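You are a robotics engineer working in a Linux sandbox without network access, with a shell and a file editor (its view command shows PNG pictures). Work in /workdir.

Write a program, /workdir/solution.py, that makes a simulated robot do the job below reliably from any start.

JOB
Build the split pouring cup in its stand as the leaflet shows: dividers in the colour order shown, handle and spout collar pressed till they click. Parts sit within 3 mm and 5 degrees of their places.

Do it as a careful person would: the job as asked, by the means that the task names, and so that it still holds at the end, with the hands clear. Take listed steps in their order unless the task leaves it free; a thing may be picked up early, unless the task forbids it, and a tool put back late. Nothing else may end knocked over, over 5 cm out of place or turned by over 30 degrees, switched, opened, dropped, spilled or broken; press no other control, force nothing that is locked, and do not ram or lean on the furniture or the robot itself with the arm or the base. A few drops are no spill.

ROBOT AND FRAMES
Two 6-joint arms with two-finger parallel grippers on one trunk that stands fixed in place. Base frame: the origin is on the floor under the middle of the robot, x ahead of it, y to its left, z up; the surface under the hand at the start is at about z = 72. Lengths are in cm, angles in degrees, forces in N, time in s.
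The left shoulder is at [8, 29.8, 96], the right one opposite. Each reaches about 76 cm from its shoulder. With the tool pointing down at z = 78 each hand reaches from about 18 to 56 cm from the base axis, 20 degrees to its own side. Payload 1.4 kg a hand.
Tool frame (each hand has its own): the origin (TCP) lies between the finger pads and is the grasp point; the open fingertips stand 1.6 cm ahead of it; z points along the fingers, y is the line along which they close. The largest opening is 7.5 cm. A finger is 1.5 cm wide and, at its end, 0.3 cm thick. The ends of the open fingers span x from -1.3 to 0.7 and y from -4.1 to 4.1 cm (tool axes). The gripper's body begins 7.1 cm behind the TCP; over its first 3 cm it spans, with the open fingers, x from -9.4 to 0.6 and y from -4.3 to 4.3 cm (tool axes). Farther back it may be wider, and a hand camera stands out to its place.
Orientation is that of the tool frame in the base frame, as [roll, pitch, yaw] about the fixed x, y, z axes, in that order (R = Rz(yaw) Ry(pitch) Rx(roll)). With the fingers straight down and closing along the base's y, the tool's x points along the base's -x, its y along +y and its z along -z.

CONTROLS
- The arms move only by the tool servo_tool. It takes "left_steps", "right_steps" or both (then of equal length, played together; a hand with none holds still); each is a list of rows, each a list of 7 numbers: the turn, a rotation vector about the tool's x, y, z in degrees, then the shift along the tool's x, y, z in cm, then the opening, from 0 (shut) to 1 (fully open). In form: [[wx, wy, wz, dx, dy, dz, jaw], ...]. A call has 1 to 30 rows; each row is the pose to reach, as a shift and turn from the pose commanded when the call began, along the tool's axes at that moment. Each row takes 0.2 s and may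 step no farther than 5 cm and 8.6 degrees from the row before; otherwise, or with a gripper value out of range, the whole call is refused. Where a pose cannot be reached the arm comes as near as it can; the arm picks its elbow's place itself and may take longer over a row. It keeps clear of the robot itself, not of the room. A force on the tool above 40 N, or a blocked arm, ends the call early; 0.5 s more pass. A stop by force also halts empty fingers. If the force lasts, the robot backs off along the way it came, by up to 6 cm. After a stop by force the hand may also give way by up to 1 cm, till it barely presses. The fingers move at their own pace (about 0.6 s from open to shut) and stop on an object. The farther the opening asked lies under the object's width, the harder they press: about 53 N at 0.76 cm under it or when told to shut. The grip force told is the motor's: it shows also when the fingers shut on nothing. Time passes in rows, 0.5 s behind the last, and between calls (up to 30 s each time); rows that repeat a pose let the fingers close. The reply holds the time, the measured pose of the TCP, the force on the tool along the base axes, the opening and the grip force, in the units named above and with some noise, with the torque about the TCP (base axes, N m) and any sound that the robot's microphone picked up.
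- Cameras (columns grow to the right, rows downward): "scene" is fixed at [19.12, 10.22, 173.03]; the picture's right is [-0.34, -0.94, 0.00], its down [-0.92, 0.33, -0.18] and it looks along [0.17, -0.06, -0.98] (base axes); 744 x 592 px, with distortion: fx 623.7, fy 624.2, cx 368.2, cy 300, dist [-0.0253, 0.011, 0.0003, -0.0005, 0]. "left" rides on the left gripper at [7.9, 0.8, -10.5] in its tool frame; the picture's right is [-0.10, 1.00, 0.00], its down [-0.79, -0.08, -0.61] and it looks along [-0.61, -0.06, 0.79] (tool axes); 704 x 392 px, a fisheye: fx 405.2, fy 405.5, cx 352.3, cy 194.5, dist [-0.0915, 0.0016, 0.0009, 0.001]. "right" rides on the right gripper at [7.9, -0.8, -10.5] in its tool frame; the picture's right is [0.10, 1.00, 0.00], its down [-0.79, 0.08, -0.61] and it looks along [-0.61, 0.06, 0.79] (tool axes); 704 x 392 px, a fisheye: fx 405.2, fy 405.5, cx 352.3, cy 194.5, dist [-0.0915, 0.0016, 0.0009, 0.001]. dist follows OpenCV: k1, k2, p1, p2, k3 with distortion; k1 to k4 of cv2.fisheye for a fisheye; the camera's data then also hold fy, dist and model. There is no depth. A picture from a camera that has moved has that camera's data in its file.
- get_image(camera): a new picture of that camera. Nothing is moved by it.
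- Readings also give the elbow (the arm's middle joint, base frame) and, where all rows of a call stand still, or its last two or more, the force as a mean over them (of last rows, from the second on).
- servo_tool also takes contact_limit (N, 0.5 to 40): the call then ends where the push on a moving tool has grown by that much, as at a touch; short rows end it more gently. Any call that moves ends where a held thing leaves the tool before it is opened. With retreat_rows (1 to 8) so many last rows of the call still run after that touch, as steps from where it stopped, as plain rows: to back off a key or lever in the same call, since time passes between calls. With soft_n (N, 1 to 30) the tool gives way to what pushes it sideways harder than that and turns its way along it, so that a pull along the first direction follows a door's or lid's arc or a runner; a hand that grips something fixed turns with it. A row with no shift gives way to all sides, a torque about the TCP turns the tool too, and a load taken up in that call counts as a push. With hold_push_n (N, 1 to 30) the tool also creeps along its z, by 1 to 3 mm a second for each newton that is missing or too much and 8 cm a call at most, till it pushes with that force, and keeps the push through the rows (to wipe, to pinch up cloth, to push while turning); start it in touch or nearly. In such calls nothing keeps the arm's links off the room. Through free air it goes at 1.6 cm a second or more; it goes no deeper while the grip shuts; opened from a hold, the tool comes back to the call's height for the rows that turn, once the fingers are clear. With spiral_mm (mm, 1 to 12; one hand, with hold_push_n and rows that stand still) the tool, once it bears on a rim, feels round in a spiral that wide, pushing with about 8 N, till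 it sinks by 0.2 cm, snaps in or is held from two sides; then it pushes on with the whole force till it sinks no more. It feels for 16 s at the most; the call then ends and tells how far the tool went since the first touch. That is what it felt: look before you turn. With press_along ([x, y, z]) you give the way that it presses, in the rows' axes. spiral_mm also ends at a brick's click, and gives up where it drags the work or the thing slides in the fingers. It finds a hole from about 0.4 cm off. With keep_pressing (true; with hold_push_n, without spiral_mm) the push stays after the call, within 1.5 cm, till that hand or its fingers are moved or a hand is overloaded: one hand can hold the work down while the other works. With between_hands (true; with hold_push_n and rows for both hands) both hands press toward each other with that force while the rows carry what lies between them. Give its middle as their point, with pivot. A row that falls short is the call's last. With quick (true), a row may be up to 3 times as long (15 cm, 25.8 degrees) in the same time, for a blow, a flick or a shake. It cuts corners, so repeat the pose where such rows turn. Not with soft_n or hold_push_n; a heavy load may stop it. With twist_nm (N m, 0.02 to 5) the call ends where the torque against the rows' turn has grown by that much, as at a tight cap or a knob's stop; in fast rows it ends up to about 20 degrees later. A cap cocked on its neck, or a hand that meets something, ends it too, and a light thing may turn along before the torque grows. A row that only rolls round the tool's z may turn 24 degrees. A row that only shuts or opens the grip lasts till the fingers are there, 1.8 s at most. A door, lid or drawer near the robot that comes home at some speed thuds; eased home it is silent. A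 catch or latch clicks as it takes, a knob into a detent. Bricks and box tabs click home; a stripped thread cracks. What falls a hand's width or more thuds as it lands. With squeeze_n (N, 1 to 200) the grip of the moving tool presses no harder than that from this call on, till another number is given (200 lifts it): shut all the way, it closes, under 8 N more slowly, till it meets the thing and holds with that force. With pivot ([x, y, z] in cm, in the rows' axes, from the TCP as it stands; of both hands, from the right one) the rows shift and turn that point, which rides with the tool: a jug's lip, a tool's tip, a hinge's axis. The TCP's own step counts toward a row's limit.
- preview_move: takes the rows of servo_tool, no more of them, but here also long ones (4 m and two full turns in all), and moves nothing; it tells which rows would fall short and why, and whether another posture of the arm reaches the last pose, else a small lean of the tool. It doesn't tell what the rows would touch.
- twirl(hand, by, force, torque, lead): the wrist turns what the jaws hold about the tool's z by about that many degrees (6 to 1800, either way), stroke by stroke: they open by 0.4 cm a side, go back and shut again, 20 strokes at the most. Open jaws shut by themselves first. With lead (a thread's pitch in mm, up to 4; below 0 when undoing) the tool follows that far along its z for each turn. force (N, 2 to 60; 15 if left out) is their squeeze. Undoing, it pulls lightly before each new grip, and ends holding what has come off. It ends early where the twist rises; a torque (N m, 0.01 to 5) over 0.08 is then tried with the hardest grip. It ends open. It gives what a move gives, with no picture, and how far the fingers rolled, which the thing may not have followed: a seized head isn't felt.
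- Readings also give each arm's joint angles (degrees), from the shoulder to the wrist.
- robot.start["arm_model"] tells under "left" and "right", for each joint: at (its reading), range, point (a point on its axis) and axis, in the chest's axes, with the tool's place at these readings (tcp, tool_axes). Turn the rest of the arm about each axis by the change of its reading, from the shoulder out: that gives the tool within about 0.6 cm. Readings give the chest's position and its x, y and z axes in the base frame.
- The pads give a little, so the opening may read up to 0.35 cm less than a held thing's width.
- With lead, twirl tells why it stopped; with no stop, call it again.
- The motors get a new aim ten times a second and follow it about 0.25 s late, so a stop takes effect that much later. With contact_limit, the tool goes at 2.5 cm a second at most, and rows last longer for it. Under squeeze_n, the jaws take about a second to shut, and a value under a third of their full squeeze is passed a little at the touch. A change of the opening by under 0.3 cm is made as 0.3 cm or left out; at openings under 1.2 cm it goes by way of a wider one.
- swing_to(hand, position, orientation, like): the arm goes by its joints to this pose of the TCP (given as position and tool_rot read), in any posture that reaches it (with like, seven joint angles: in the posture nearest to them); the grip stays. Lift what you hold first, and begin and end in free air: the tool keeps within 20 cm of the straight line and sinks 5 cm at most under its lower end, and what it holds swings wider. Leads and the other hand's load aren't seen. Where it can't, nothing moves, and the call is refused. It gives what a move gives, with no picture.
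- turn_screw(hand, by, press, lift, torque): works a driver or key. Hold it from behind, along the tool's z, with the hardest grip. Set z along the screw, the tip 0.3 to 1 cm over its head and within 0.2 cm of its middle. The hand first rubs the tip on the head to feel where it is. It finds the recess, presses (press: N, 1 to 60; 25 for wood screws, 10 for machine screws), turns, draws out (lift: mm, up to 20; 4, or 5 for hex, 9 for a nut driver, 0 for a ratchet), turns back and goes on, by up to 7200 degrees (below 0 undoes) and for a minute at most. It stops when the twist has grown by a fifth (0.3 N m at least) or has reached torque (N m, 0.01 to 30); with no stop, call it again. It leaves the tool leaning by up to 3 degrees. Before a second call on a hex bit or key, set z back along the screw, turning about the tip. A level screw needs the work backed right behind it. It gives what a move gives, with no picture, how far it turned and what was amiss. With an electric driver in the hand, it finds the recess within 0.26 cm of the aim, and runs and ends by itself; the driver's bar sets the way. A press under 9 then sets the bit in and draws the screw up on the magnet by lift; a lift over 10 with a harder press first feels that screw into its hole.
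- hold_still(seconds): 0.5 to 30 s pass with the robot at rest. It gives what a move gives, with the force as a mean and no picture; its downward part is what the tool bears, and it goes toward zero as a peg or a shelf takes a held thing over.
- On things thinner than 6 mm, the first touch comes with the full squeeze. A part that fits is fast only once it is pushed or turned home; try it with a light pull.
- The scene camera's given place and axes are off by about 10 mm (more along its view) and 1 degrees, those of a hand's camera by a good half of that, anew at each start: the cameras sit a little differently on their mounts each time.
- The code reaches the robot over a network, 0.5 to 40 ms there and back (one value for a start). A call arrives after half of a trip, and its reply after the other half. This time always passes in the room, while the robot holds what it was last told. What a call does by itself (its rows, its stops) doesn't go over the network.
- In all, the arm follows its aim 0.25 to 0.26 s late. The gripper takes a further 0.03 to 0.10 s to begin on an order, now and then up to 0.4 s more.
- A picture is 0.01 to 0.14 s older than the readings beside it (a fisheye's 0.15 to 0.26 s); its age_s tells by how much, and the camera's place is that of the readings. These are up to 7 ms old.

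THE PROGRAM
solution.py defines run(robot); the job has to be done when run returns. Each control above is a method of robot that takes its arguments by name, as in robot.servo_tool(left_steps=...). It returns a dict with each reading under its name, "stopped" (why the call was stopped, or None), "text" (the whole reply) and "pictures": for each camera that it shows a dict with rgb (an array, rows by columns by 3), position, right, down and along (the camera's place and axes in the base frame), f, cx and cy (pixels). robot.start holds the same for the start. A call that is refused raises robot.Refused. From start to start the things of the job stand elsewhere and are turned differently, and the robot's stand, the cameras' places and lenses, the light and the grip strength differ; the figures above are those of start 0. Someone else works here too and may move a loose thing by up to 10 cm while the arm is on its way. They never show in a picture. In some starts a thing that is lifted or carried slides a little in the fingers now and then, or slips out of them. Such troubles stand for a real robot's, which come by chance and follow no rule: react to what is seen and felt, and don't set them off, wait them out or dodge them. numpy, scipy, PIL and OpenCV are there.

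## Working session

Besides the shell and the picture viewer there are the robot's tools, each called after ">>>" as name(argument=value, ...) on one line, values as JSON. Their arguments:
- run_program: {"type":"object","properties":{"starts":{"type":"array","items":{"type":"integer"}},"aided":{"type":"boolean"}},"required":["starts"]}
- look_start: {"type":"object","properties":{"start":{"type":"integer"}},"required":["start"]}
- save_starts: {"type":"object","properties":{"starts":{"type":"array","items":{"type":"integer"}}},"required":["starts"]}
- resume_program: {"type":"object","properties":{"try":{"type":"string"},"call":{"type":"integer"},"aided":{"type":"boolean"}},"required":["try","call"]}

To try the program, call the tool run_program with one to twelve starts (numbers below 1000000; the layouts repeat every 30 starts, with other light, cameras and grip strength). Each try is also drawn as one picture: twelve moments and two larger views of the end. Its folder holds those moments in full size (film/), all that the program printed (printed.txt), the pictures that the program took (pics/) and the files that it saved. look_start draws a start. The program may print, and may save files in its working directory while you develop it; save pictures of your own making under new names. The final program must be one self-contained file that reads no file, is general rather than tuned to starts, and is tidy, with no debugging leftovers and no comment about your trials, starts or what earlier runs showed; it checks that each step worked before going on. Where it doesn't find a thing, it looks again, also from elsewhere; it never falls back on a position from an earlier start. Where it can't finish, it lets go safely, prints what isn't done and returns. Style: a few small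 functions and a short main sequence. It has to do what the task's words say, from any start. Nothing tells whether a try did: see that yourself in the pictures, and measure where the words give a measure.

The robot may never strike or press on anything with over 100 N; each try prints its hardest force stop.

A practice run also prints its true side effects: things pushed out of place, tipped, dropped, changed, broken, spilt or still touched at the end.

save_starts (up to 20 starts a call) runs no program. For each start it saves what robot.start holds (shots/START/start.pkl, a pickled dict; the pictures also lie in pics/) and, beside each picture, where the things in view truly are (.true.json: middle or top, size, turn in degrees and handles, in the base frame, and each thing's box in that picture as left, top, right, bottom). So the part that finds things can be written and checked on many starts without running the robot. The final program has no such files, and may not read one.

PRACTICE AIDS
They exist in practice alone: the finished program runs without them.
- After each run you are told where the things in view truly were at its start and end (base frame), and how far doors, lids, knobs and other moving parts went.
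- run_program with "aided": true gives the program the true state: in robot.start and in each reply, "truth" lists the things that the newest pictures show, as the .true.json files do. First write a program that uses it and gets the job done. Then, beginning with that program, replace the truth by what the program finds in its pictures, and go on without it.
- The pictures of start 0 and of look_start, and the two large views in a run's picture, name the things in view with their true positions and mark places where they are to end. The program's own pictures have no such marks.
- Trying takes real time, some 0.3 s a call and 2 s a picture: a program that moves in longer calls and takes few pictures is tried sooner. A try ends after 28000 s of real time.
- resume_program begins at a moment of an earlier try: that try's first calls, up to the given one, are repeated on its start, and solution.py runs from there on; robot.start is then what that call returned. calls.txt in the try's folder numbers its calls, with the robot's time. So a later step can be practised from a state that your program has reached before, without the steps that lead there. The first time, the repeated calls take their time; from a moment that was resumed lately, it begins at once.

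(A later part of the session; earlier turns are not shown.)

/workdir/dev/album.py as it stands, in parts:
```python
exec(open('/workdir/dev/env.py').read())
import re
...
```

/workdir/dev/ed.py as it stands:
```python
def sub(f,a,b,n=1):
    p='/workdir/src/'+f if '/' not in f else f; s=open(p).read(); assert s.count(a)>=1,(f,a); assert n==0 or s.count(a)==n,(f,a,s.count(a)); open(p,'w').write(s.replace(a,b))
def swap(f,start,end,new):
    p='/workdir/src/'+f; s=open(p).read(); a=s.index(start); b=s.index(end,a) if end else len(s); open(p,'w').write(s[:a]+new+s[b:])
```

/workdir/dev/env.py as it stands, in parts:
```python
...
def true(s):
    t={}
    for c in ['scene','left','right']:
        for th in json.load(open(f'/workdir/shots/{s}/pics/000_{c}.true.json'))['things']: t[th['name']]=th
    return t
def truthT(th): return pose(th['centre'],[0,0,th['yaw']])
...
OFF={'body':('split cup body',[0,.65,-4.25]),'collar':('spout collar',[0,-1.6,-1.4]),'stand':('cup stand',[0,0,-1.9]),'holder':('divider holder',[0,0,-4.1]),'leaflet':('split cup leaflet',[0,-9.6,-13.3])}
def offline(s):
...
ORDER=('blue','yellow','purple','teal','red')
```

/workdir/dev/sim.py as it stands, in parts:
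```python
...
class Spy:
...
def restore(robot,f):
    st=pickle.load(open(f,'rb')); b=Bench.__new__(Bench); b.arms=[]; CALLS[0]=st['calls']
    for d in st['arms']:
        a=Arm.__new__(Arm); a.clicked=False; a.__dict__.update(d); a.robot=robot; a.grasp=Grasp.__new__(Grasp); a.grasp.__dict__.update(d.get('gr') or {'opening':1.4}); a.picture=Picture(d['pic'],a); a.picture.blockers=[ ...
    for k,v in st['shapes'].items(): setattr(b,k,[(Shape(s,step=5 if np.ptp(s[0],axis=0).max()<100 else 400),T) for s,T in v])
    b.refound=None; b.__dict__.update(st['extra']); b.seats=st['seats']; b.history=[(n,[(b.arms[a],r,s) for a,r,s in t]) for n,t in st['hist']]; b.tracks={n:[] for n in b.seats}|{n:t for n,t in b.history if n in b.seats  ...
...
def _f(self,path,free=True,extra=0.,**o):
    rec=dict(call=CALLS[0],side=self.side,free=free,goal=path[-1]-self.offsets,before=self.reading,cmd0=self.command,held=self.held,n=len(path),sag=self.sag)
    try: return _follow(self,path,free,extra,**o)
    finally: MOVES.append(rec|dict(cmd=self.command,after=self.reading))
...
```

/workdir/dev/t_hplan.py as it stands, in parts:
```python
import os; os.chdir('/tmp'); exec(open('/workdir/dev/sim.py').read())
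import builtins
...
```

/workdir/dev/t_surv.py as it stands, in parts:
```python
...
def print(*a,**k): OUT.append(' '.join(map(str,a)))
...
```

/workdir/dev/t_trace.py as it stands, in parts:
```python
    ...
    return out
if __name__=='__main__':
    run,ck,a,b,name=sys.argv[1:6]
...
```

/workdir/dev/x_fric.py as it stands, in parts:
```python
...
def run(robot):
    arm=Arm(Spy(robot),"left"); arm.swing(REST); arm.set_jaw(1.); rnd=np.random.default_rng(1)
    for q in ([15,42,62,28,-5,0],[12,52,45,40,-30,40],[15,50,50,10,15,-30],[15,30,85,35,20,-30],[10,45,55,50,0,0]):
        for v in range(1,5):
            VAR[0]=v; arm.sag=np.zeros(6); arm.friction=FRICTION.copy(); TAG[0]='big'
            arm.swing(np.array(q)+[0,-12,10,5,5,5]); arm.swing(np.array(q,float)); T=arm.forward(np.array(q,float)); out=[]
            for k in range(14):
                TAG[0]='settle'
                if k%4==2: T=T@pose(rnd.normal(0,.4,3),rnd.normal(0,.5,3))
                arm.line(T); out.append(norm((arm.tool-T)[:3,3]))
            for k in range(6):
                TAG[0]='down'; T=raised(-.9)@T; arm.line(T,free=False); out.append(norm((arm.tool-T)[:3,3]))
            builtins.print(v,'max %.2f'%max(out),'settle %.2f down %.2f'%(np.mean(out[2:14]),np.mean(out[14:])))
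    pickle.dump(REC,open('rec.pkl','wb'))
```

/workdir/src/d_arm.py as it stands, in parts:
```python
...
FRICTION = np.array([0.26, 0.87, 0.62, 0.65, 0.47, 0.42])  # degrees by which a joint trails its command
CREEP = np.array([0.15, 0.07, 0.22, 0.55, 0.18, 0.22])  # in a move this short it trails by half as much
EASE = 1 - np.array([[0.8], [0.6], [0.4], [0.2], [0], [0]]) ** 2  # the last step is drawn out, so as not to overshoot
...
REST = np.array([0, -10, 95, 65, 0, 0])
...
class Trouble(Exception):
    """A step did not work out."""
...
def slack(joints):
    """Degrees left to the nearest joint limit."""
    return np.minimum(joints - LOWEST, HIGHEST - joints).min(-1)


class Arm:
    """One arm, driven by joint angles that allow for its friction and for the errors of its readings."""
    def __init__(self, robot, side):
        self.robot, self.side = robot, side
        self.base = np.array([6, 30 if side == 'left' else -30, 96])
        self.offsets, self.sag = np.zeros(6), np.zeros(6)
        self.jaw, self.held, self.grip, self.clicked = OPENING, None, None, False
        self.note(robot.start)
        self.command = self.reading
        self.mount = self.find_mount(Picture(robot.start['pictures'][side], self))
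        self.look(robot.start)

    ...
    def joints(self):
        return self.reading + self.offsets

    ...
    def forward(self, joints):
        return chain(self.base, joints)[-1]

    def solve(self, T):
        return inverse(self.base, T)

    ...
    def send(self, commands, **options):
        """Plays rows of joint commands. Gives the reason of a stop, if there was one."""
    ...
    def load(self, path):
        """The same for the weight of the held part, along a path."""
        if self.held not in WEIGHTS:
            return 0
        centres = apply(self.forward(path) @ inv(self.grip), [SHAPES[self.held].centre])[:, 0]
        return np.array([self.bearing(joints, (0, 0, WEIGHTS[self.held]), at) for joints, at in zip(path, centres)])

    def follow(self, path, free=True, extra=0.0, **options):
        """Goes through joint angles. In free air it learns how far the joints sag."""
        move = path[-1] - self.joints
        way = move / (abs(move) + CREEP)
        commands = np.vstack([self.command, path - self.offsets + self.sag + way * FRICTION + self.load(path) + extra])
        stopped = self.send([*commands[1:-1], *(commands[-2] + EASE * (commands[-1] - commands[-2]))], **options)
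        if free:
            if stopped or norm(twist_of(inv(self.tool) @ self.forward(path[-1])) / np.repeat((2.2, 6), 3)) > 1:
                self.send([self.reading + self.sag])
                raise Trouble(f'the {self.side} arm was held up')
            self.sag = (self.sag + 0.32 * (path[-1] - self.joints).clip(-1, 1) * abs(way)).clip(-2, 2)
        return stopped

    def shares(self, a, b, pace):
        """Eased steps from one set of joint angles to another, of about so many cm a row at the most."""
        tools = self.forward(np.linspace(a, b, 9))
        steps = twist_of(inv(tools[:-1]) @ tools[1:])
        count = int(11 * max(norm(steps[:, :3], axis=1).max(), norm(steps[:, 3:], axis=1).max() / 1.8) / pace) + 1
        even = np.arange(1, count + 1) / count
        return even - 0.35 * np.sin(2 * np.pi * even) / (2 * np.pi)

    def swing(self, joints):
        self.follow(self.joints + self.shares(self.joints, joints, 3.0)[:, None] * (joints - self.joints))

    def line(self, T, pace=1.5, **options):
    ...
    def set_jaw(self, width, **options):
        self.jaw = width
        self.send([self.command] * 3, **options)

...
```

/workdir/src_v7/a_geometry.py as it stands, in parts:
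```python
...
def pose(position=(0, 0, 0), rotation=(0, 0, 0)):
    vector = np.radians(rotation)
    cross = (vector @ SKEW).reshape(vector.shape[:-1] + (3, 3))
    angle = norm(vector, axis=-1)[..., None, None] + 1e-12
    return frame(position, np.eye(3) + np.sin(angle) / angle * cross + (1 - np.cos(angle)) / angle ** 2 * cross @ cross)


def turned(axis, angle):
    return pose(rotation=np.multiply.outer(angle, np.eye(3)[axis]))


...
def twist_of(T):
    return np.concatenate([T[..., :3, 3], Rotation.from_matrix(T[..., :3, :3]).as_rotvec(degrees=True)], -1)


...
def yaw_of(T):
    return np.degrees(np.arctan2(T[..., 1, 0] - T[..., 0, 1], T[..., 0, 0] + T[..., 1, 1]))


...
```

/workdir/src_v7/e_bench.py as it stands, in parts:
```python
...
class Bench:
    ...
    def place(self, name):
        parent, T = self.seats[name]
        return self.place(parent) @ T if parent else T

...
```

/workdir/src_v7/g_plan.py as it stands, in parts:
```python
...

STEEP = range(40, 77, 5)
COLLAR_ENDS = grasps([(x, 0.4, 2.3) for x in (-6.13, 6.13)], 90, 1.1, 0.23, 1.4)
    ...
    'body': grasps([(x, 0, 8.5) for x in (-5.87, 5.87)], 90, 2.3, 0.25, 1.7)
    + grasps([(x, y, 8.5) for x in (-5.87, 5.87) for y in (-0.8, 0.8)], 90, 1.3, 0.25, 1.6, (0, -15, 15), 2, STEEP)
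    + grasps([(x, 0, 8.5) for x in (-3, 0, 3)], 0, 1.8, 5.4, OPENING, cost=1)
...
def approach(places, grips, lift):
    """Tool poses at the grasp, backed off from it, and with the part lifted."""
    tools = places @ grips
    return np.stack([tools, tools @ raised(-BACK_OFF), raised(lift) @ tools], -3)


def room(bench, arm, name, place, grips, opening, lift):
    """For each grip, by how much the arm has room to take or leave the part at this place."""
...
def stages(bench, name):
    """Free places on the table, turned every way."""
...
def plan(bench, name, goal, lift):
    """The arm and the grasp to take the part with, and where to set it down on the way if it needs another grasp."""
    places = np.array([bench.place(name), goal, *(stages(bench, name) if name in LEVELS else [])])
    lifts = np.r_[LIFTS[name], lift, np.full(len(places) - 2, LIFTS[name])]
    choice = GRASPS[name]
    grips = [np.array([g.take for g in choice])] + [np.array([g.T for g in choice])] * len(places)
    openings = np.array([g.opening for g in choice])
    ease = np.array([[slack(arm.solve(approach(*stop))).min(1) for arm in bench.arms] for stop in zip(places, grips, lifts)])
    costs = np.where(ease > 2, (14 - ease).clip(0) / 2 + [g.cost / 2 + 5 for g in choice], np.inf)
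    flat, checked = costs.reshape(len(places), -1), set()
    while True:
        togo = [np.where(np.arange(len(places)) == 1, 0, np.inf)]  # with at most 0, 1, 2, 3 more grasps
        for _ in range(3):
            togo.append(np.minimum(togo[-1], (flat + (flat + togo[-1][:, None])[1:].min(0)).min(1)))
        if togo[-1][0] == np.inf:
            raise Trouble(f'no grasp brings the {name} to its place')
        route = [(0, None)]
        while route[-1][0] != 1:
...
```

>>> run_program(starts=[161])

```text
start 161: the program ran to its end; ended at 80 s after 27 calls; force stops 2, the hardest at 40 N; side effects: none; picture: runs/057_start161/film.png
truly, at the start (base frame, cm): split cup body middle [74.2, 0.7, 76.2], turned -61.0 degrees; blue divider middle [46.9, 2.6, 77.5], turned -126.0 degrees; yellow divider middle [42.7, -3.2, 77.5], turned -126.0 degrees; purple divider middle [40.6, -6.1, 77.5], turned -126.0 degrees; teal divider middle [49.1, 5.5, 77.5], turned -126.0 degrees; red divider middle [44.8, -0.3, 77.5], turned -126.0 degrees; cup handle middle [37.9, -10.0, 78.1], turned -126.0 degrees; spout collar middle [75.9, 19.7, 73.4], turned 82.0 degrees; divider holder middle [43.3, -2.4, 76.1], turned -126.0 degrees; yellow painting t-shirt middle [32.8, -40.6, 72.2], its own corners (two of the hem, then the upper outer ends) [[37.4, -68.7, 72.2], [60.9, -45.2, 72.2], [42.5, -14.6, 72.3], [6.8, -50.3, 72.3]], the middle of its top edge [18.5, -26.2, 72.2], 100% lying open
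truly, at the end (base frame, cm): split cup body middle [74.2, 0.7, 76.2], turned -61.0 degrees; blue divider middle [46.8, 2.6, 77.5], turned -126.0 degrees; yellow divider middle [42.7, -3.2, 77.5], turned -126.0 degrees; purple divider middle [40.6, -6.1, 77.5], turned -126.0 degrees; teal divider middle [49.1, 5.5, 77.5], turned -126.0 degrees; red divider middle [44.8, -0.3, 77.5], turned -126.0 degrees; cup handle middle [37.9, -10.0, 78.1], turned -126.0 degrees; spout collar middle [75.9, 19.7, 73.4], turned 82.0 degrees; divider holder middle [43.3, -2.4, 76.1], turned -126.0 degrees; cup stand middle [63.3, -8.1, 74.1], turned -135.0 degrees; yellow painting t-shirt middle [32.8, -40.6, 72.2], its own corners (two of the hem, then the upper outer ends) [[37.4, -68.7, 72.2], [60.9, -45.2, 72.2], [42.5, -14.6, 72.3], [6.8, -50.3, 72.3]], the middle of its top edge [18.5, -26.2, 72.2], 100% lying open; split cup leaflet middle [84.4, -17.9, 85.3], turned -135.0 degrees
it at 40 N (the readings are from after the stop); the commanded pose is now the measured one left_contact_force: [8.2, -5.5, 0.3]
[-32.46  63.    26.57  48.    43.9   58.54] [-0.03 -0.91  1.73 -0.02  0.28  0.17] [63.68  3.8  96.28] None left_contact_force: [8.7, -6.5, 0.8]
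[-21.5  57.   39.5  11.4   8.   -3.4] [ 0.05 -1.61  2.12 -1.51  0.01  0.25] [ 72.35   6.68 102.84] None left_contact_force: [2.7, -0.8, -0.1]
[-32.46  77.1   26.57  45.26  43.9   58.54] [ 0.68 -1.53  3.67 -1.09 -2.06 -1.58] [62.94  4.53 81.23] stopped in row 20 (left hand): the force on the tool passed its limit at 40 N (the readings are from after the stop); the commanded pose is now the measured one left_contact_force: [6.3, -4.5, 3.3]
[-32.46  75.    26.57  48.    43.9   58.54] [-0.29 -2.24  1.82 -1.22  0.32  0.33] [63.06  3.87 85.19] None left_contact_force: [1.7, -0.7, -1.6]
[-21.5  50.   39.5  11.4   8.   -3.4] [-0.12 -2.68  4.02 -2.46  0.4   0.03] [ 70.85   7.19 111.16] None left_contact_force: [0.3, -0.9, -0.7]
[10.  50.  39.5 11.4  8.  -3.4] [ 0.4  -3.2   4.82 -2.93 -0.48  0.71] [ 73.07  44.73 111.28] None left_contact_force: [1.4, 0.3, 0.8]
[10.  55.  30.  16.4  8.  -3.4] [ 0.19 -4.86  8.42 -5.08 -0.16  0.68] [ 73.79  44.7  111.11] None left_contact_force: [-9.5, -1.8, -3.9]
[10.  57.  26.  18.4  8.  -3.4] [ 0.24 -5.48  9.52 -5.45 -0.2   0.69] [ 73.98  44.78 111.22] None left_contact_force: [-8.1, -1.9, -4.3]
[10.  59.  22.  20.4  8.  -3.4] [ 0.2  -7.01 12.63 -6.94 -0.16  0.67] [ 74.05  44.76 111.19] None left_contact_force: [-6.7, -0.8, -2.5]
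[10.  60.5 19.  21.9  8.  -3.4] [ 0.18 -7.36 13.3  -7.35 -0.15  0.7 ] [ 74.23  44.77 111.3 ] None left_contact_force: [-6.0, -1.1, -2.4]
[10.  59.  22.  20.4  8.  -3.4] [ 0.22 -5.37 10.18 -5.39 -0.26  0.69] [ 74.29  44.79 110.64] None left_contact_force: [2.5, 0.4, 1.4]
[10.  57.  26.  18.4  8.  -3.4] [ 0.2  -3.21  7.34 -3.39 -0.11  0.69] [ 74.29  44.81 109.5 ] None left_contact_force: [2.7, -0.3, 0.6]
[10.  59.  22.  20.4  8.  -3.4] [ 0.26 -5.53 12.   -5.83 -0.17  0.68] [ 74.25  44.86 109.52] None left_contact_force: [-2.9, -1.0, -1.2]
[10.  60.5 19.  21.9  8.  -3.4] [ 0.21 -7.31 13.31 -7.3  -0.17  0.68] [ 74.23  44.8  111.22] None left_contact_force: [-6.0, -1.4, -2.4]
[10.  62.  16.  23.4  8.  -3.4] [ 0.26 -8.38 15.55 -8.58 -0.22  0.66] [ 74.31  44.86 111.24] None left_contact_force: [-6.3, -0.8, -3.0]
[10.  57.  26.  18.4  8.  -3.4] [ 0.18 -2.85  7.58 -3.26 -0.18  0.69] [ 74.35  44.78 108.84] None left_contact_force: [8.2, 2.5, 2.1]
```

```bash
cd /workdir; python - <<'E'
exec(open('dev/ed.py').read())
sub('d_arm.py',"        self.offsets, self.sag = np.zeros(6), np.zeros(6)\n","        self.offsets = np.zeros(6)\n")
swap('d_arm.py','    def follow(','    def shares','''    def follow(self, path, free=True, extra=0.0, **options):
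        """Goes through joint angles. What it misses in free air corrects its account of what has been commanded."""
        move = path[-1] - self.joints
        way = move / (abs(move) + CREEP)
        commands = np.vstack([self.command, path - self.offsets + way * FRICTION + self.load(path) + extra])
        stopped = self.send([*commands[1:-1], *(commands[-2] + EASE * (commands[-1] - commands[-2]))], **options)
        if free and not stopped:
            self.command = self.command - 0.32 * (path[-1] - self.joints).clip(-1, 1) * abs(way)
        if free and (stopped or norm(twist_of(inv(self.tool) @ self.forward(path[-1])) / np.repeat((2.2, 6), 3)) > 1):
            self.send([self.reading])
            raise Trouble(f'the {self.side} arm was held up')
        return stopped

''')
sub('/workdir/dev/sim.py',"sag=self.sag","sag=np.zeros(6)")
E
cat > dev/x_ramp.py <<'E'
exec(open('/workdir/dev/sim.py').read())
P=builtins.print
def run(robot):
    robot=Spy(robot); arm=Arm(robot,"left"); o=Arm(robot,'right'); o.swing(REST); arm.swing(REST); arm.set_jaw(1.)
    def mv(q,pace=3.,show=1):
        q=np.array(q,float)
        try: arm.follow(arm.joints+arm.shares(arm.joints,q,pace)[:,None]*(q-arm.joints)); s=''
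        except Trouble: s='STOP '
        return s+str((arm.joints-q)[1:4].round(1))
    for e,pace in ((34,3),(32,3),(30,3),(30,1.5),(27,1.5),(27,.8),(24,.8),(22,.8)):
        out=[]
        for k in range(2):
            mv([10,20,80,30,0,0]); out.append(mv([-21.5,57,42,11.4,8,-3.4])); out.append(mv([-32.46,65,e,45.26,43.9,58.54],pace))
        P(e,pace,*out)
E
```

```text
(no output)
```

>>> run_program(starts=[161])

```text
start 161: the program ran to its end; ended at 327 s after 68 calls; force stops 2, the hardest at 40 N; side effects: none; picture: runs/058_start161/film.png
truly, at the start (base frame, cm): split cup body middle [74.2, 0.7, 76.2], turned -61.0 degrees; blue divider middle [46.9, 2.6, 77.5], turned -126.0 degrees; yellow divider middle [42.7, -3.2, 77.5], turned -126.0 degrees; purple divider middle [40.6, -6.1, 77.5], turned -126.0 degrees; teal divider middle [49.1, 5.5, 77.5], turned -126.0 degrees; red divider middle [44.8, -0.3, 77.5], turned -126.0 degrees; cup handle middle [37.9, -10.0, 78.1], turned -126.0 degrees; spout collar middle [75.9, 19.7, 73.4], turned 82.0 degrees; divider holder middle [43.3, -2.4, 76.1], turned -126.0 degrees; yellow painting t-shirt middle [32.8, -40.6, 72.2], its own corners (two of the hem, then the upper outer ends) [[37.4, -68.7, 72.2], [60.9, -45.2, 72.2], [42.5, -14.6, 72.3], [6.8, -50.3, 72.3]], the middle of its top edge [18.5, -26.2, 72.2], 100% lying open
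truly, at the end (base frame, cm): split cup body middle [74.2, 0.7, 76.2], turned -61.0 degrees; blue divider middle [46.9, 2.6, 77.5], turned -126.0 degrees; yellow divider middle [42.7, -3.2, 77.5], turned -126.0 degrees; purple divider middle [40.6, -6.1, 77.5], turned -126.0 degrees; teal divider middle [49.1, 5.5, 77.5], turned -126.0 degrees; red divider middle [44.8, -0.3, 77.5], turned -126.0 degrees; cup handle middle [37.9, -10.0, 78.1], turned -126.0 degrees; spout collar middle [75.9, 19.7, 73.4], turned 82.0 degrees; cup stand middle [63.3, -8.1, 74.1], turned -135.0 degrees; divider holder middle [43.3, -2.4, 76.1], turned -126.0 degrees; split cup leaflet middle [84.4, -17.9, 85.3], turned -135.0 degrees; yellow painting t-shirt middle [32.8, -40.6, 72.2], its own corners (two of the hem, then the upper outer ends) [[37.4, -68.7, 72.2], [60.9, -45.2, 72.2], [42.5, -14.6, 72.3], [6.8, -50.3, 72.3]], the middle of its top edge [18.5, -26.2, 72.2], 100% lying open
34 3 [ 0.9 -0.9 -0.2] [-1.2  2.4 -1. ] [ 0.4 -0.8 -0.1] [0.1 0.6 0.2]
32 3 [ 1.  -1.5  0. ] [0.7 1.1 0.4] [-0.4 -0.3 -0.6] [-1.2  2.1 -0.8]
30 3 [-0.3  0.1 -0.2] [-0.1  0.1  0.3] [ 0.1 -0.4 -0.6] [ 0.5 -0.1  1.1]
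30 1.5 [ 0.3 -1.1 -0.4] [ 0.3 -0.9  0.8] [ 0.6 -0.8 -0.1] [ 0.6 -0.3  1.1]
27 1.5 [-0.2 -0.1 -0.4] [-1.   2.1 -0.7] [-0.2  0.5 -0.7] [-1.   2.  -0.8]
27 0.8 [-0.3  0.5 -0.5] [ 0.4 -0.2  1.1] [-0.4  0.6 -0.9] [ 0.9  1.  -0.3]
24 0.8 [ 0.  -0.8 -0.6] STOP [ 0.9  4.7 -0.3] [-0.3  0.1 -1.4] STOP [ 1.   5.9 -0.1]
22 0.8 [-1.3  1.6 -1.7] STOP [-0.2  6.9 -2.9] STOP [-2.1  0.7 -2.2] [-2.3  5.7 -2.3]
```

```bash
cd /workdir; cat runs/058_start161/printed.txt | cut -c1-200;  cat /tmp/s0.txt /tmp/s1.txt | grep -E "^053|WRONG" | cut -c1-170
```

```text
34 3 [ 0.9 -0.9 -0.2] [-1.2  2.4 -1. ] [ 0.4 -0.8 -0.1] [0.1 0.6 0.2]
32 3 [ 1.  -1.5  0. ] [0.7 1.1 0.4] [-0.4 -0.3 -0.6] [-1.2  2.1 -0.8]
30 3 [-0.3  0.1 -0.2] [-0.1  0.1  0.3] [ 0.1 -0.4 -0.6] [ 0.5 -0.1  1.1]
30 1.5 [ 0.3 -1.1 -0.4] [ 0.3 -0.9  0.8] [ 0.6 -0.8 -0.1] [ 0.6 -0.3  1.1]
27 1.5 [-0.2 -0.1 -0.4] [-1.   2.1 -0.7] [-0.2  0.5 -0.7] [-1.   2.  -0.8]
27 0.8 [-0.3  0.5 -0.5] [ 0.4 -0.2  1.1] [-0.4  0.6 -0.9] [ 0.9  1.  -0.3]
24 0.8 [ 0.  -0.8 -0.6] STOP [ 0.9  4.7 -0.3] [-0.3  0.1 -1.4] STOP [ 1.   5.9 -0.1]
22 0.8 [-1.3  1.6 -1.7] STOP [-0.2  6.9 -2.9] STOP [-2.1  0.7 -2.2] [-2.3  5.7 -2.3]
053_start138 | hold 3 (2, 198) | leaf 2 (2, 423) | coll 2 (2, 310) | body 2 (2, 134) | stan 3 (2, 385) | extra | 0 | ok
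053_start143 | hold 2 (2, 326) | leaf 2 (2, 627) | coll 2 (2, 338) | body 4 (2, 122) | stan 2 (2, 455) | extra | 0 | ok
053_start159 | hold 3 (2, 279) | leaf 3 (2, 610) | coll 2 (2, 264) | body 4 (2, 100) | stan 3 (2, 320) | extra | 0 | ok
053_start161 | hold 3 (2, 340) | leaf 3 (2, 400) | coll 2 (2, 192) | body 3 (2, 72) | stan 3 (2, 186) | extra | 0 | ok
053_start173 | hold 3 (2, 211) | leaf 2 (2, 625) | coll 2 (2, 345) | body 2 (2, 61) | stan 2 (2, 332) | extra | 0 | ok
053_start141 | hold 3 (2, 315) | leaf 5 (2, 354) | coll 2 (2, 292) | body 2 (2, 46) | stan 3 (2, 327) | extra | 0 | ok
053_start147 | hold 5 (2, 187) | leaf 2 (2, 253) | coll 2 (2, 407) | body 2 (2, 78) | stan 3 (2, 471) | extra | 0 | ok
053_start160 | hold 2 (2, 458) | leaf 2 (2, 560) | coll 2 (2, 253) | body 2 (2, 35) | stan 2 (2, 410) | extra | 0 | ok
053_start172 | hold 5 (2, 344) | leaf 5 (2, 485) | coll 2 (2, 412) | body 2 (2, 51) | stan 3 (2, 524) | extra | 0 | ok
053_start178 | hold 3 (2, 229) | leaf 2 (2, 333) | coll 2 (2, 434) | body 2 (2, 73) | stan 3 (2, 261) | extra | 0 | ok
```

```bash
cd /workdir; export OMP_NUM_THREADS=1; python - <<'E'
exec(open('dev/ed.py').read())
sub('d_arm.py',"""        self.follow(self.joints + self.shares(self.joints, joints, 3.0)[:, None] * (joints - self.joints))
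""","""        pace = 3.0 if min(joints[2], self.joints[2]) > 35 else 1.5  # a straight arm takes its own friction for a push
        self.follow(self.joints + self.shares(self.joints, joints, pace)[:, None] * (joints - self.joints))
""")
E
cat > dev/t_reach.py <<'E'
exec(open('/workdir/dev/env.py').read())
def ok(b,name,T):
    b.put(name,T); ch=GRASPS[name]; G=np.array([g.take for g in ch]); op=np.array([g.opening for g in ch])
    for arm in b.arms:
        e=slack(arm.solve(approach(T,G,LIFTS[name]))).min(1)
        for o in set(op):
            k=np.flatnonzero((e>2)&(op==o))
            if len(k) and (room(b,arm,name,T,G[k],o,LIFTS[name])>0).any(): return True
    return False
if __name__=='__main__':
    for s in range(30):
        t=true(s); W={n:truthT(t[k])@pose(o) for n,(k,o) in OFF.items() if k in t}
        print(s,*['%s %4.1f %4.1f %4d d%.0f'%(n,W[n][0,3],W[n][1,3],yaw_of(W[n]),min(norm(W[n][:2,3]-(6,30)),norm(W[n][:2,3]-(6,-30)))) for n in ('body','collar') if n in W],end=' | ' if s%2==0 else '\n')
    b=offline(0); b.seats={}
    for name in ('body','collar'):
        for d in range(66,82,2):
            print(name,d,''.join('#' if ok(b,name,pose((6+d,30,72),(0,0,y))) else '.' for y in range(0,360,5)))
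        b.seats={}
E
python dev/t_reach.py
```

```text
0 body 63.1 10.9   24 d60 collar 58.1 25.9  102 d52 | 1 body 66.2 12.5  -24 d63 collar 59.2 31.6 -107 d53
2 body 69.5 17.1 -135 d65 collar 57.5 26.4  -17 d52 | 3 body 64.7  8.9 -125 d62 collar 57.7 18.9   59 d53
4 body 70.3 18.7   62 d65 collar 58.2 23.9   83 d53 | 5 body 63.1  0.5 -153 d64 collar 59.6 18.5 -113 d55
6 body 75.0 15.8 -129 d70 collar 64.3 22.9   70 d59 | 7 body 70.1  7.6 -131 d68 collar 55.1 20.0  -70 d50
8 body 63.5  9.0  -43 d61 collar 54.2 22.4 -140 d49 | 9 body 73.4  5.0 -130 d72 collar 67.7 19.3  102 d63
10 body 63.5 32.7   29 d58 collar 49.6 39.4   91 d45 | 11 body 74.8  1.0  -60 d75 collar 77.5 19.5   81 d72
12 body 67.8 41.6   39 d63 collar 47.0 35.0 -102 d41 | 13 body 70.4  9.0 -136 d68 collar 55.7 17.2  -88 d51
14 body 67.8 11.3 -136 d65 collar 58.7 23.7 -156 d53 | 15 body 66.4 17.3   51 d62 collar 56.4 28.5 -118 d50
16 body 69.6 15.5   20 d65 collar 65.0 31.2   74 d59 | 17 body 78.3 18.0 -138 d73 collar 62.5 22.8  -46 d57
18 body 61.9 10.9  -22 d59 collar 55.5 27.3 -128 d50 | 19 body 63.0 13.8   47 d59 collar 64.2 36.7   63 d59
20 body 70.3 17.2   30 d66 collar 61.0 28.4  154 d55 | 21 body 63.9  1.0  121 d65 collar 62.1 24.1  107 d56
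22 body 68.7  6.1   19 d67 collar 58.9 15.9  120 d55 | 23 body 80.0 25.8  -39 d74 collar 61.6 30.4  121 d56
24 body 75.3 18.6  -26 d70 collar 56.2 25.9   93 d50 | 25 body 62.9 11.3  -74 d60 collar 53.8 25.4  -55 d48
26 body 62.6 10.6  -79 d60 collar 55.9 24.0   32 d50 | 27 body 69.0  8.0  109 d67 collar 57.4 19.1   84 d53
28 body 68.1  2.8   39 d68 collar 64.6 15.0    4 d61 | 29 body 69.1 12.8   85 d65 collar 55.8 21.9 -128 d50
body 66 ########################################################################
body 68 ########################################################################
body 70 ########################################################################
body 72 ########################################################################
body 74 ###################...#############################.......##############
body 76 #################............###############.....................#######
body 78 ######....#####................###########.........................#####
body 80 ........................................................................
collar 66 ########################################################################
collar 68 ########################################################################
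collar 70 ############################################...######...######...#######
collar 72 #####......###############......##########.........................#####
collar 74 ........................................................................
collar 76 ........................................................................
collar 78 ........................................................................
collar 80 ........................................................................
```

```bash
cd /workdir; export OMP_NUM_THREADS=1; sed -n 14,46p runs/053_start143/log.txt | cut -c1-120 | grep -v "^=="; cat > /tmp/g.py <<'E'
import os; os.chdir('/tmp')
exec(open('/workdir/dev/sim.py').read())
P=builtins.print
b=restore(None,'/workdir/runs/053_start143/ck19_trouble.pkl'); name='body'
P(twist_of(b.place('body')),twist_of(b.place('stand')),twist_of(b.place('collar')),twist_of(b.place('leaflet')))
ch=GRASPS[name]; G=np.array([g.take for g in ch]); op=np.array([g.opening for g in ch]); T=b.place(name); arm=b.arms[0]
J=arm.solve(approach(T,G,4.5)); e=slack(J).min(1); S=stages(b,name); P(len(S))
for k in np.argsort(-e)[:25]:
    g=ch[k]; es=slack(arm.solve(approach(S,g.T,4.5))).min(1)
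    P(k,twist_of(g.T)[:3],'ease %.1f'%e[k],J[k,0],'room %.2f'%room(b,arm,name,T,G[k:k+1],g.opening,4.5)[0],'stages',(es>2).sum(), sum(room(b,arm,name,s,g.T[None],g.opening,4.5)[0]>0 for s in S[es>2][::5])*5)
E
python /tmp/g.py
```

```text
body 0 8 [[381.0, 319.0]] 1
body 1 8 [[381.0, 319.0], [-38.0, -125.0], [5.0, -84.0]] 1
body 2 8 [[381.0, 319.0], [-38.0, -125.0], [5.0, -84.0], [-233.0, -314.0]] 2
found body [ 80.53  25.63  71.04   0.     0.   -39.82]
stand 0 8 [[981.0, 502.0], [-17.0, -152.0]] 1
stand 1 8 [[981.0, 502.0], [-17.0, -152.0]] 2
found stand [  57.14    5.68   72.29   -0.     -0.   -135.09]
leaflet 0 0.7 [0.76 0.66 0.33 0.34 0.35] 0.6661618462954872
leaflet 1 0.74 [1.29 1.25 0.93 0.93 1.2 ] 1.5443834215402603
   f000 <19> l body 309 0.73 [ 0.97  0.46  0.95 -1.05 -0.16 -1.  ]
TROUBLE no grasp brings the body to its place
   f001 <22> l body 263 0.70 [ 0.08 -0.19  0.2  -0.94 -0.23 -0.03]
TROUBLE no grasp brings the body to its place
   f002 <25> l body 321 0.73 [ 0.24 -0.17  0.09 -0.74 -0.12 -0.43]
TROUBLE no grasp brings the body to its place
   f003 <29> l body 262 0.65 [ 0.01 -0.27 -0.03 -0.31 -0.4   0.37]
TROUBLE no grasp brings the body to its place
   f004 <33> l body 272 0.66 [-0.09  0.52  0.02 -0.49 -0.09 -0.1 ]
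TROUBLE no grasp brings the body to its place
   f005 <36> l body 263 0.72 [-0.05 -0.43 -0.14 -0.41  0.04  0.13]
TROUBLE no grasp brings the body to its place
   f006 <38> l body 288 0.67 [ 0.29  0.16  0.09 -0.2  -0.18 -0.19]
TROUBLE no grasp brings the body to its place
   f007 <40> l body 274 0.72 [-0.56  0.04 -0.07 -0.26 -0.41  0.65]
plan body left [ -4.19  -0.19   8.38 -14.39 109.28  10.07] [ 67.5  40.   72.    0.    0.  -30. ]
[ 81.64  25.41  71.99   0.     0.   -40.8 ] [  57.14    5.68   72.29   -0.     -0.   -135.09] [ 62.56  30.04  71.25   0.     0.   122.14] [  70.82    2.62   72.     -0.     -0.   -134.61]
300
138 [-5.87 -1.55  8.26] ease 13.5 [ -9.99  80.79  43.49 -13.78  42.32  14.12] room -0.27 stages 94 0
497 [-4.25  0.    8.26] ease 10.2 [  4.38  82.79  40.24 -15.8  -29.06  -8.56] room -0.33 stages 50 20
135 [-5.87 -1.52  8.38] ease 5.9 [-9.43 82.01 35.89 -1.21 40.42 18.06] room -0.27 stages 94 0
186 [-5.87  0.05  8.26] ease 5.3 [-8.66 84.76 35.29 -9.97 41.08 13.51] room -0.45 stages 90 0
495 [-4.22  0.    8.38] ease 0.8 [  3.98  84.98  30.84  -3.06 -27.83 -11.08] room 0.43 stages 51 45
183 [-5.87  0.08  8.38] ease -7.9 [-8.12 88.76 22.11  5.34 39.25 17.3 ] room -0.15 stages 90 0
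132 [-5.87 -1.48  8.48] ease -17.1 [-8.81 90.69 13.58 18.25 38.18 21.51] room -0.23 stages 92 0
493 [-4.18  0.    8.48] ease -18.8 [  3.54  92.16  11.65  14.33 -26.37 -13.36] room 0.25 stages 48 50
180 [-5.87  0.12  8.48] ease -20.8 [-7.53 92.55  9.87 19.57 37.1  20.65] room -0.21 stages 85 80
129 [-5.87 -1.45  8.58] ease -23.1 [-8.13 91.36  8.23 28.4  35.67 24.48] room -0.32 stages 81 0
336 [-3.75  0.    7.74] ease -23.5 [  7.15  99.36   6.52   4.53 -46.1  -15.02] room -0.21 stages 48 0
137 [-5.87 -1.55  8.26] ease -24.9 [-12.34  98.07   5.07  16.2   58.12  25.52] room 0.12 stages 94 0
491 [-4.15  0.    8.58] ease -25.2 [  3.06  93.     5.94  24.45 -24.71 -15.41] room -0.25 stages 45 45
335 [-3.73  0.    7.83] ease -26.0 [  6.72  98.65   4.02  13.02 -44.54 -18.65] room -0.41 stages 52 30
28 [-5.87 -0.75  7.24] ease -26.3 [-11.81 100.37   3.66  13.19  58.07  23.59] room -0.35 stages 93 0
177 [-5.87  0.15  8.58] ease -26.9 [-6.88 93.31  4.41 29.74 34.68 23.55] room -0.07 stages 69 65
185 [-5.87  0.05  8.26] ease -28.3 [-11.05  99.78   1.71  16.87  56.99  24.36] room -0.00 stages 90 0
27 [-5.87 -0.73  7.33] ease -29.0 [-11.3   99.7    1.    22.72  55.87  28.64] room 0.53 stages 94 0
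134 [-5.87 -1.52  8.38] ease -29.1 [-11.67  97.57   1.26  27.95  55.16  31.53] room 0.90 stages 94 0
334 [-3.71  0.    7.92] ease -29.3 [  6.24  98.46   0.77  21.43 -42.73 -21.91] room -0.36 stages 50 50
126 [-5.87 -1.4   8.67] ease -29.9 [-7.41 92.72  2.04 38.36 32.95 26.99] room 0.36 stages 67 0
182 [-5.87  0.08  8.38] ease -32.4 [-10.4   99.32  -2.12  28.52  54.14  30.23] room 0.42 stages 90 0
26 [-5.87 -0.71  7.42] ease -32.5 [-10.74  99.54  -2.27  31.62  53.36  32.91] room 0.77 stages 93 0
489 [-4.1   0.    8.67] ease -32.6 [  2.55  94.59  -0.76  34.68 -22.89 -17.2 ] room 0.12 stages 35 35
394 [-0.75  0.    7.74] ease -32.9 [  5.15 103.83  -2.88   8.78 -44.22 -14.04] room -0.33 stages 45 0
```

```bash
cd /workdir; export OMP_NUM_THREADS=1; cat > dev/t_far.py <<'E'
exec(open('/workdir/dev/env.py').read())
rnd=np.random.default_rng(1)
for s,name,sd in ((23,'body',1.),(11,'body',1.),(17,'body',1.5),(9,'body',2),(11,'collar',1.),(9,'collar',3.)):
    b=offline(s); T=b.place(name); out=''; t0=time.time()
    if name=='collar':
        b.put('body',BODY_SEAT,'stand'); b.put('handle',HANDLE_SEAT,'body')
        for c,g in zip(ORDER,GROOVES): b.put(c,g,'body')
    goal=b.place('stand')@BODY_SEAT if name=='body' else b.place('body')@COLLAR_SEAT
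    for k in range(8):
        b.put(name,pose((*rnd.normal(0,sd,2),0))@T@turned(2,rnd.normal(0,3)))
        try: a,g,st=plan(b,name,goal,ENTRIES[name]+3.5); out+=' %s%.0f'%(a.side[0],slack(a.solve(approach(b.place(name),g.take,4.5))).min())
        except Trouble: out+=' X'
    print(s,name,out,'%.1f s'%((time.time()-t0)/8),flush=True)
E
python dev/t_far.py > /tmp/old.txt & sleep 3; python - <<'E'
exec(open('dev/ed.py').read())
sub('g_plan.py',"STEEP = range(40, 77, 5)","STEEP = (40, 45, 50, 55, 58, 61, 64, 67, 70, 73, 76)")
sub('g_plan.py',"90, 1.3, 0.25, 1.6, (0, -15, 15), 2, STEEP)","90, 1.3, 0.25, 1.6, (0, -14, 14, -26, 26), 2, STEEP)")
sub('g_plan.py',"""    costs = np.where(ease > 2, (14 - ease).clip(0) / 2 + [g.cost / 2 + 5 for g in choice], np.inf)
""","""    costs = (14 - ease).clip(0) / 2 + 6 * (3 - ease).clip(0) + [g.cost / 2 + 5 for g in choice]
    costs[ease < -1] = np.inf
""")
E
python dev/t_far.py; wait; cat /tmp/old.txt
```

```text
23 body  l6 l10 l14 l5 l14 l3 l12 l11 1.2 s
11 body  l9 l5 X l7 l13 l13 l14 l5 1.4 s
17 body  l11 l14 l11 l15 l16 l11 l13 l15 1.1 s
9 body  r13 l8 l16 l12 l15 l18 l12 r3 0.9 s
11 collar  l14 l8 l14 l7 X l10 l10 l5 10.0 s
9 collar  l21 l16 l19 l14 l13 l20 l23 l19 8.7 s
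23 body  l5 l14 l6 l8 l11 l12 l9 l14 1.2 s
11 body  l13 l17 X l5 l13 l12 l17 l15 1.1 s
17 body  l15 l10 l6 l18 l19 l13 l16 l18 0.9 s
9 body  r15 l13 l19 l6 l10 l15 l7 r7 0.8 s
11 collar  l14 l8 l14 l7 X l10 l10 l5 8.3 s
9 collar  l21 l16 l19 l14 l13 l20 l23 l19 9.5 s
```

```bash
cd /workdir; export OMP_NUM_THREADS=1; cat >> /tmp/g.py <<'E'
a,g,st=plan(b,'body',b.place('stand')@BODY_SEAT,5); P('PLAN',twist_of(g.T),twist_of(st))
E
python /tmp/g.py | tail -1; sed -n 159,186p runs/053_start178/log.txt | cut -c1-130; echo; sed -n 19,34p runs/053_start160/log.txt | cut -c1-130; awk '$1>=30 && $1<=44' runs/053_start160/trace.txt | cut -c1-130; cat dev/mf.py
```

```text
PLAN [ -4.24   0.     8.31   0.   107.     0.  ] [ 67.5  40.   72.    0.    0.  -30. ]
== checkpoint teal call 377 1550 s
   f073 <380> r holder 180 0.67 [-0.08 -0.21  0.17  0.2   0.31  0.26]
plan teal right [  0.39   0.    10.19 171.19   0.   -55.62] False
   f074 <385> r holder 1 0.06 [-0.02  0.    0.01  0.    0.02  0.  ]
holder 0 2 [[81.0, -13.0], [-6.0, -11.0]] 1
holder 1 2 [[81.0, -13.0], [-6.0, -11.0], [-2.0, -6.0]] 2
holder 2 3 [[108.0, -1.0], [-13.0, -18.0], [-4.0, -7.0], [104.0, -19.0]] 3
found holder [  45.87   -1.25   71.64   -0.     -0.   -128.28]
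TROUBLE the teal was not where it had been
== checkpoint trouble call 395 1625 s
   f075 <398> r holder 183 0.68 [-0.08 -0.62  0.4  -0.14  0.46  0.08]
plan teal right [  0.39   0.    10.19 171.19   0.   -55.62] False
   f076 <402> r holder 4 0.23 [ 0.04  0.34  0.04  0.23 -0.01 -0.34]
holder 0 2 [[79.0, 8.0], [-16.0, -15.0]] 1
holder 1 2 [[79.0, 8.0], [-16.0, -15.0]] 2
holder 2 3 [[105.0, 10.0], [-31.0, -40.0]] 3
found holder [  45.79   -0.74   71.85   -0.     -0.   -128.26]
TROUBLE the teal was not where it had been
== checkpoint trouble call 410 1677 s
   f077 <414> l holder 189 0.64 [ 0.63 -0.07 -0.08 -0.22 -0.64 -0.26]
plan teal left [  -0.     -0.49    9.72 -101.5   101.5    41.01] False
   f078 <418> l holder 132 0.77 [-0.34  0.25  0.11  0.06  0.01  0.53]
   f079 <418> l teal 24 0.31 [-0.2   0.03  0.02 -0.    2.73 -0.11]
   f080 <431> l teal 23 0.41 [ 0.04  0.24 -0.09  0.93 -0.18 -0.18]
== checkpoint teal_picked call 431 1719 s
   f081 <435> l teal 26 0.47 [ 0.04  0.14  0.05  0.04 -0.19 -0.09]
   f082 <437> r body 161 0.65 [ 0.1   0.12 -0.17 -0.03  0.02 -0.31]
   f083 <437> r teal 66 0.52 [-0.03 -0.37 -0.38 -1.22  0.07 -0.41]

== checkpoint body call 16 493 s
   f000 <19> l body 312 0.74 [0.02 0.77 0.37 0.03 0.79 0.8 ]
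plan body left [ -5.87   0.24   7.93 114.04 114.04 -24.24] [ 50.  20.  72.   0.   0. -15.]
   f001 <23> l body 211 0.77 [ 0.02 -0.3   0.03 -0.05 -0.21  0.37]
   f002 <37> l body 194 0.77 [-0.05 -0.19 -0.07  0.08  0.18  0.02]
   f003 <40> l body 218 0.86 [ 0.01  0.   -0.    0.16  0.02  0.02]
   <41> stopped in row 3 (left hand): the held thing left the tool; the commanded pose is now the measured one
TROUBLE the body has slipped out
== checkpoint trouble call 41 580 s
body 0 2 [[176.0, 142.0], [-77.0, -45.0]] 1
body 1 2 [[176.0, 142.0], [-77.0, -45.0]] 2
body 2 3 [[268.0, 209.0], [-128.0, -81.0]] 3
found body [ 51.81  19.15  71.88   0.     0.   -14.72]
   f004 <55> l body 249 0.64 [-0.01  0.02 -0.08 -0.75  0.18 -0.21]
plan body left [ -5.98   0.37   8.86 -88.27 115.03  32.13] False
   f005 <59> l body 171 0.56 [-0.21 -0.11  0.1  -0.46  0.06  0.15]
30 l 8 t 101.6 [57.93 31.07 81.68] [-179.9   26.9  119.3] w 1.73 jaw 1.70 g 0.0 F [-4.6, 0.0, 0.5] 
31 l 6 t 103.3 [58.02 31.03 81.96] [179.9  27.  119.2] w 1.73 jaw 1.70 g 0.0 F [2.4, 0.2, 0.3] 
32 l 8 t 105.5 [58.08 30.74 80.84] [-179.6   26.8  119.4] w 1.73 jaw 1.70 g 0.0 F [-1.7, 0.0, 0.6] 
33 l 6 t 107.3 [58.27 30.71 80.79] [179.8  27.  119.1] w 1.73 jaw 1.70 g 0.1 F [1.4, -0.1, -0.6] 
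34 l 8 t 109.4 [58.46 30.41 80.1 ] [179.7  27.  119.1] w 1.73 jaw 1.70 g 0.0 F [-0.2, 0.7, 0.9] 
35 l 3 t 110.8 [58.39 30.39 80.04] [180.   27.  119.2] w 0.24 jaw 0.00 g 58.3 F [-3.4, -1.3, 1.1] 
36 l 10 t 113.3 [58.41 30.48 84.63] [-179.8   26.9  119.4] w 0.24 jaw 0.00 g 57.6 F [1.7, -0.2, -1.7] 
38 l 17 t 117.8 [45.72 21.13 85.77] [177.9  27.2  73.8] w 0.24 jaw 0.00 g 57.4 F [3.9, -0.5, -1.5] 
39 l 6 t 119.6 [45.07 21.19 84.48] [177.7  27.1  72.9] w 0.24 jaw 0.00 g 58.2 F [3.6, 0.4, -1.6] 
41 l 8 t 121.0 [45.33 21.24 82.29] [176.8  27.   72.7] w 0.0 jaw 0.00 g 42.7 F [0.5, 0.3, 0.9] stopped in row 3 (left hand): the h
42 l 3 t 122.3 [45.29 21.26 82.33] [176.9  27.   72.8] w 1.69 jaw 1.70 g 0.1 F [0.1, 0.0, 1.4] 
43 l 9 t 124.7 [45.51 22.8  85.96] [177.1  26.9  72.9] w 1.69 jaw 1.70 g 0.0 F [-0.3, -1.3, -1.5] 
44 l 29 t 131.4 [ 38.23  15.44 100.32] [-157.9  -45.1   16.5] w 1.69 jaw 1.70 g 0.0 F [1.7, -1.2, -0.2] 
import sys,glob,cv2,numpy as np
d=sys.argv[1]; ims=[]
for k in sys.argv[2:]:
    im=cv2.imread(glob.glob('/workdir/runs/%s/f%03d_*.jpg'%(d,int(k)))[0]); im=cv2.copyMakeBorder(im,0,482-im.shape[0],0,632-im.shape[1],0); cv2.putText(im,k,(3,15),0,.5,(0,255,255),1); ims.append(im)
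while len(ims)%3: ims.append(ims[0]*0)
cv2.imwrite('/workdir/v/a.png',np.vstack([np.hstack(ims[i:i+3]) for i in range(0,len(ims),3)]))
```

```bash
cd /workdir; grep -l "left the tool\|slipped out" runs/*/log.txt runs/*/printed.txt 2>/dev/null | cut -d/ -f2 | sort -u | while read r; do echo "$r: $(grep -h -m2 "left the tool\|slipped out" runs/$r/log.txt runs/$r/printed.txt 2>/dev/null | cut -c1-100 | tr '\n' ' ')"; done; ls runs | wc -l; grep -h "f0.* [lr] \(teal\|blue\|red\|yellow\|purple\|handle\|collar\|body\) " runs/05*/log.txt | wc -l; python dev/mf.py 053_start178 74 76 78
```

```text
029_start70:    <360> stopped in row 8 (left hand): the held thing left the tool; the commanded pose is now the m 
053_start160:    <41> stopped in row 3 (left hand): the held thing left the tool; the commanded pose is now the me TROUBLE the body has slipped out TROUBLE the body has slipped out 
97
678
```

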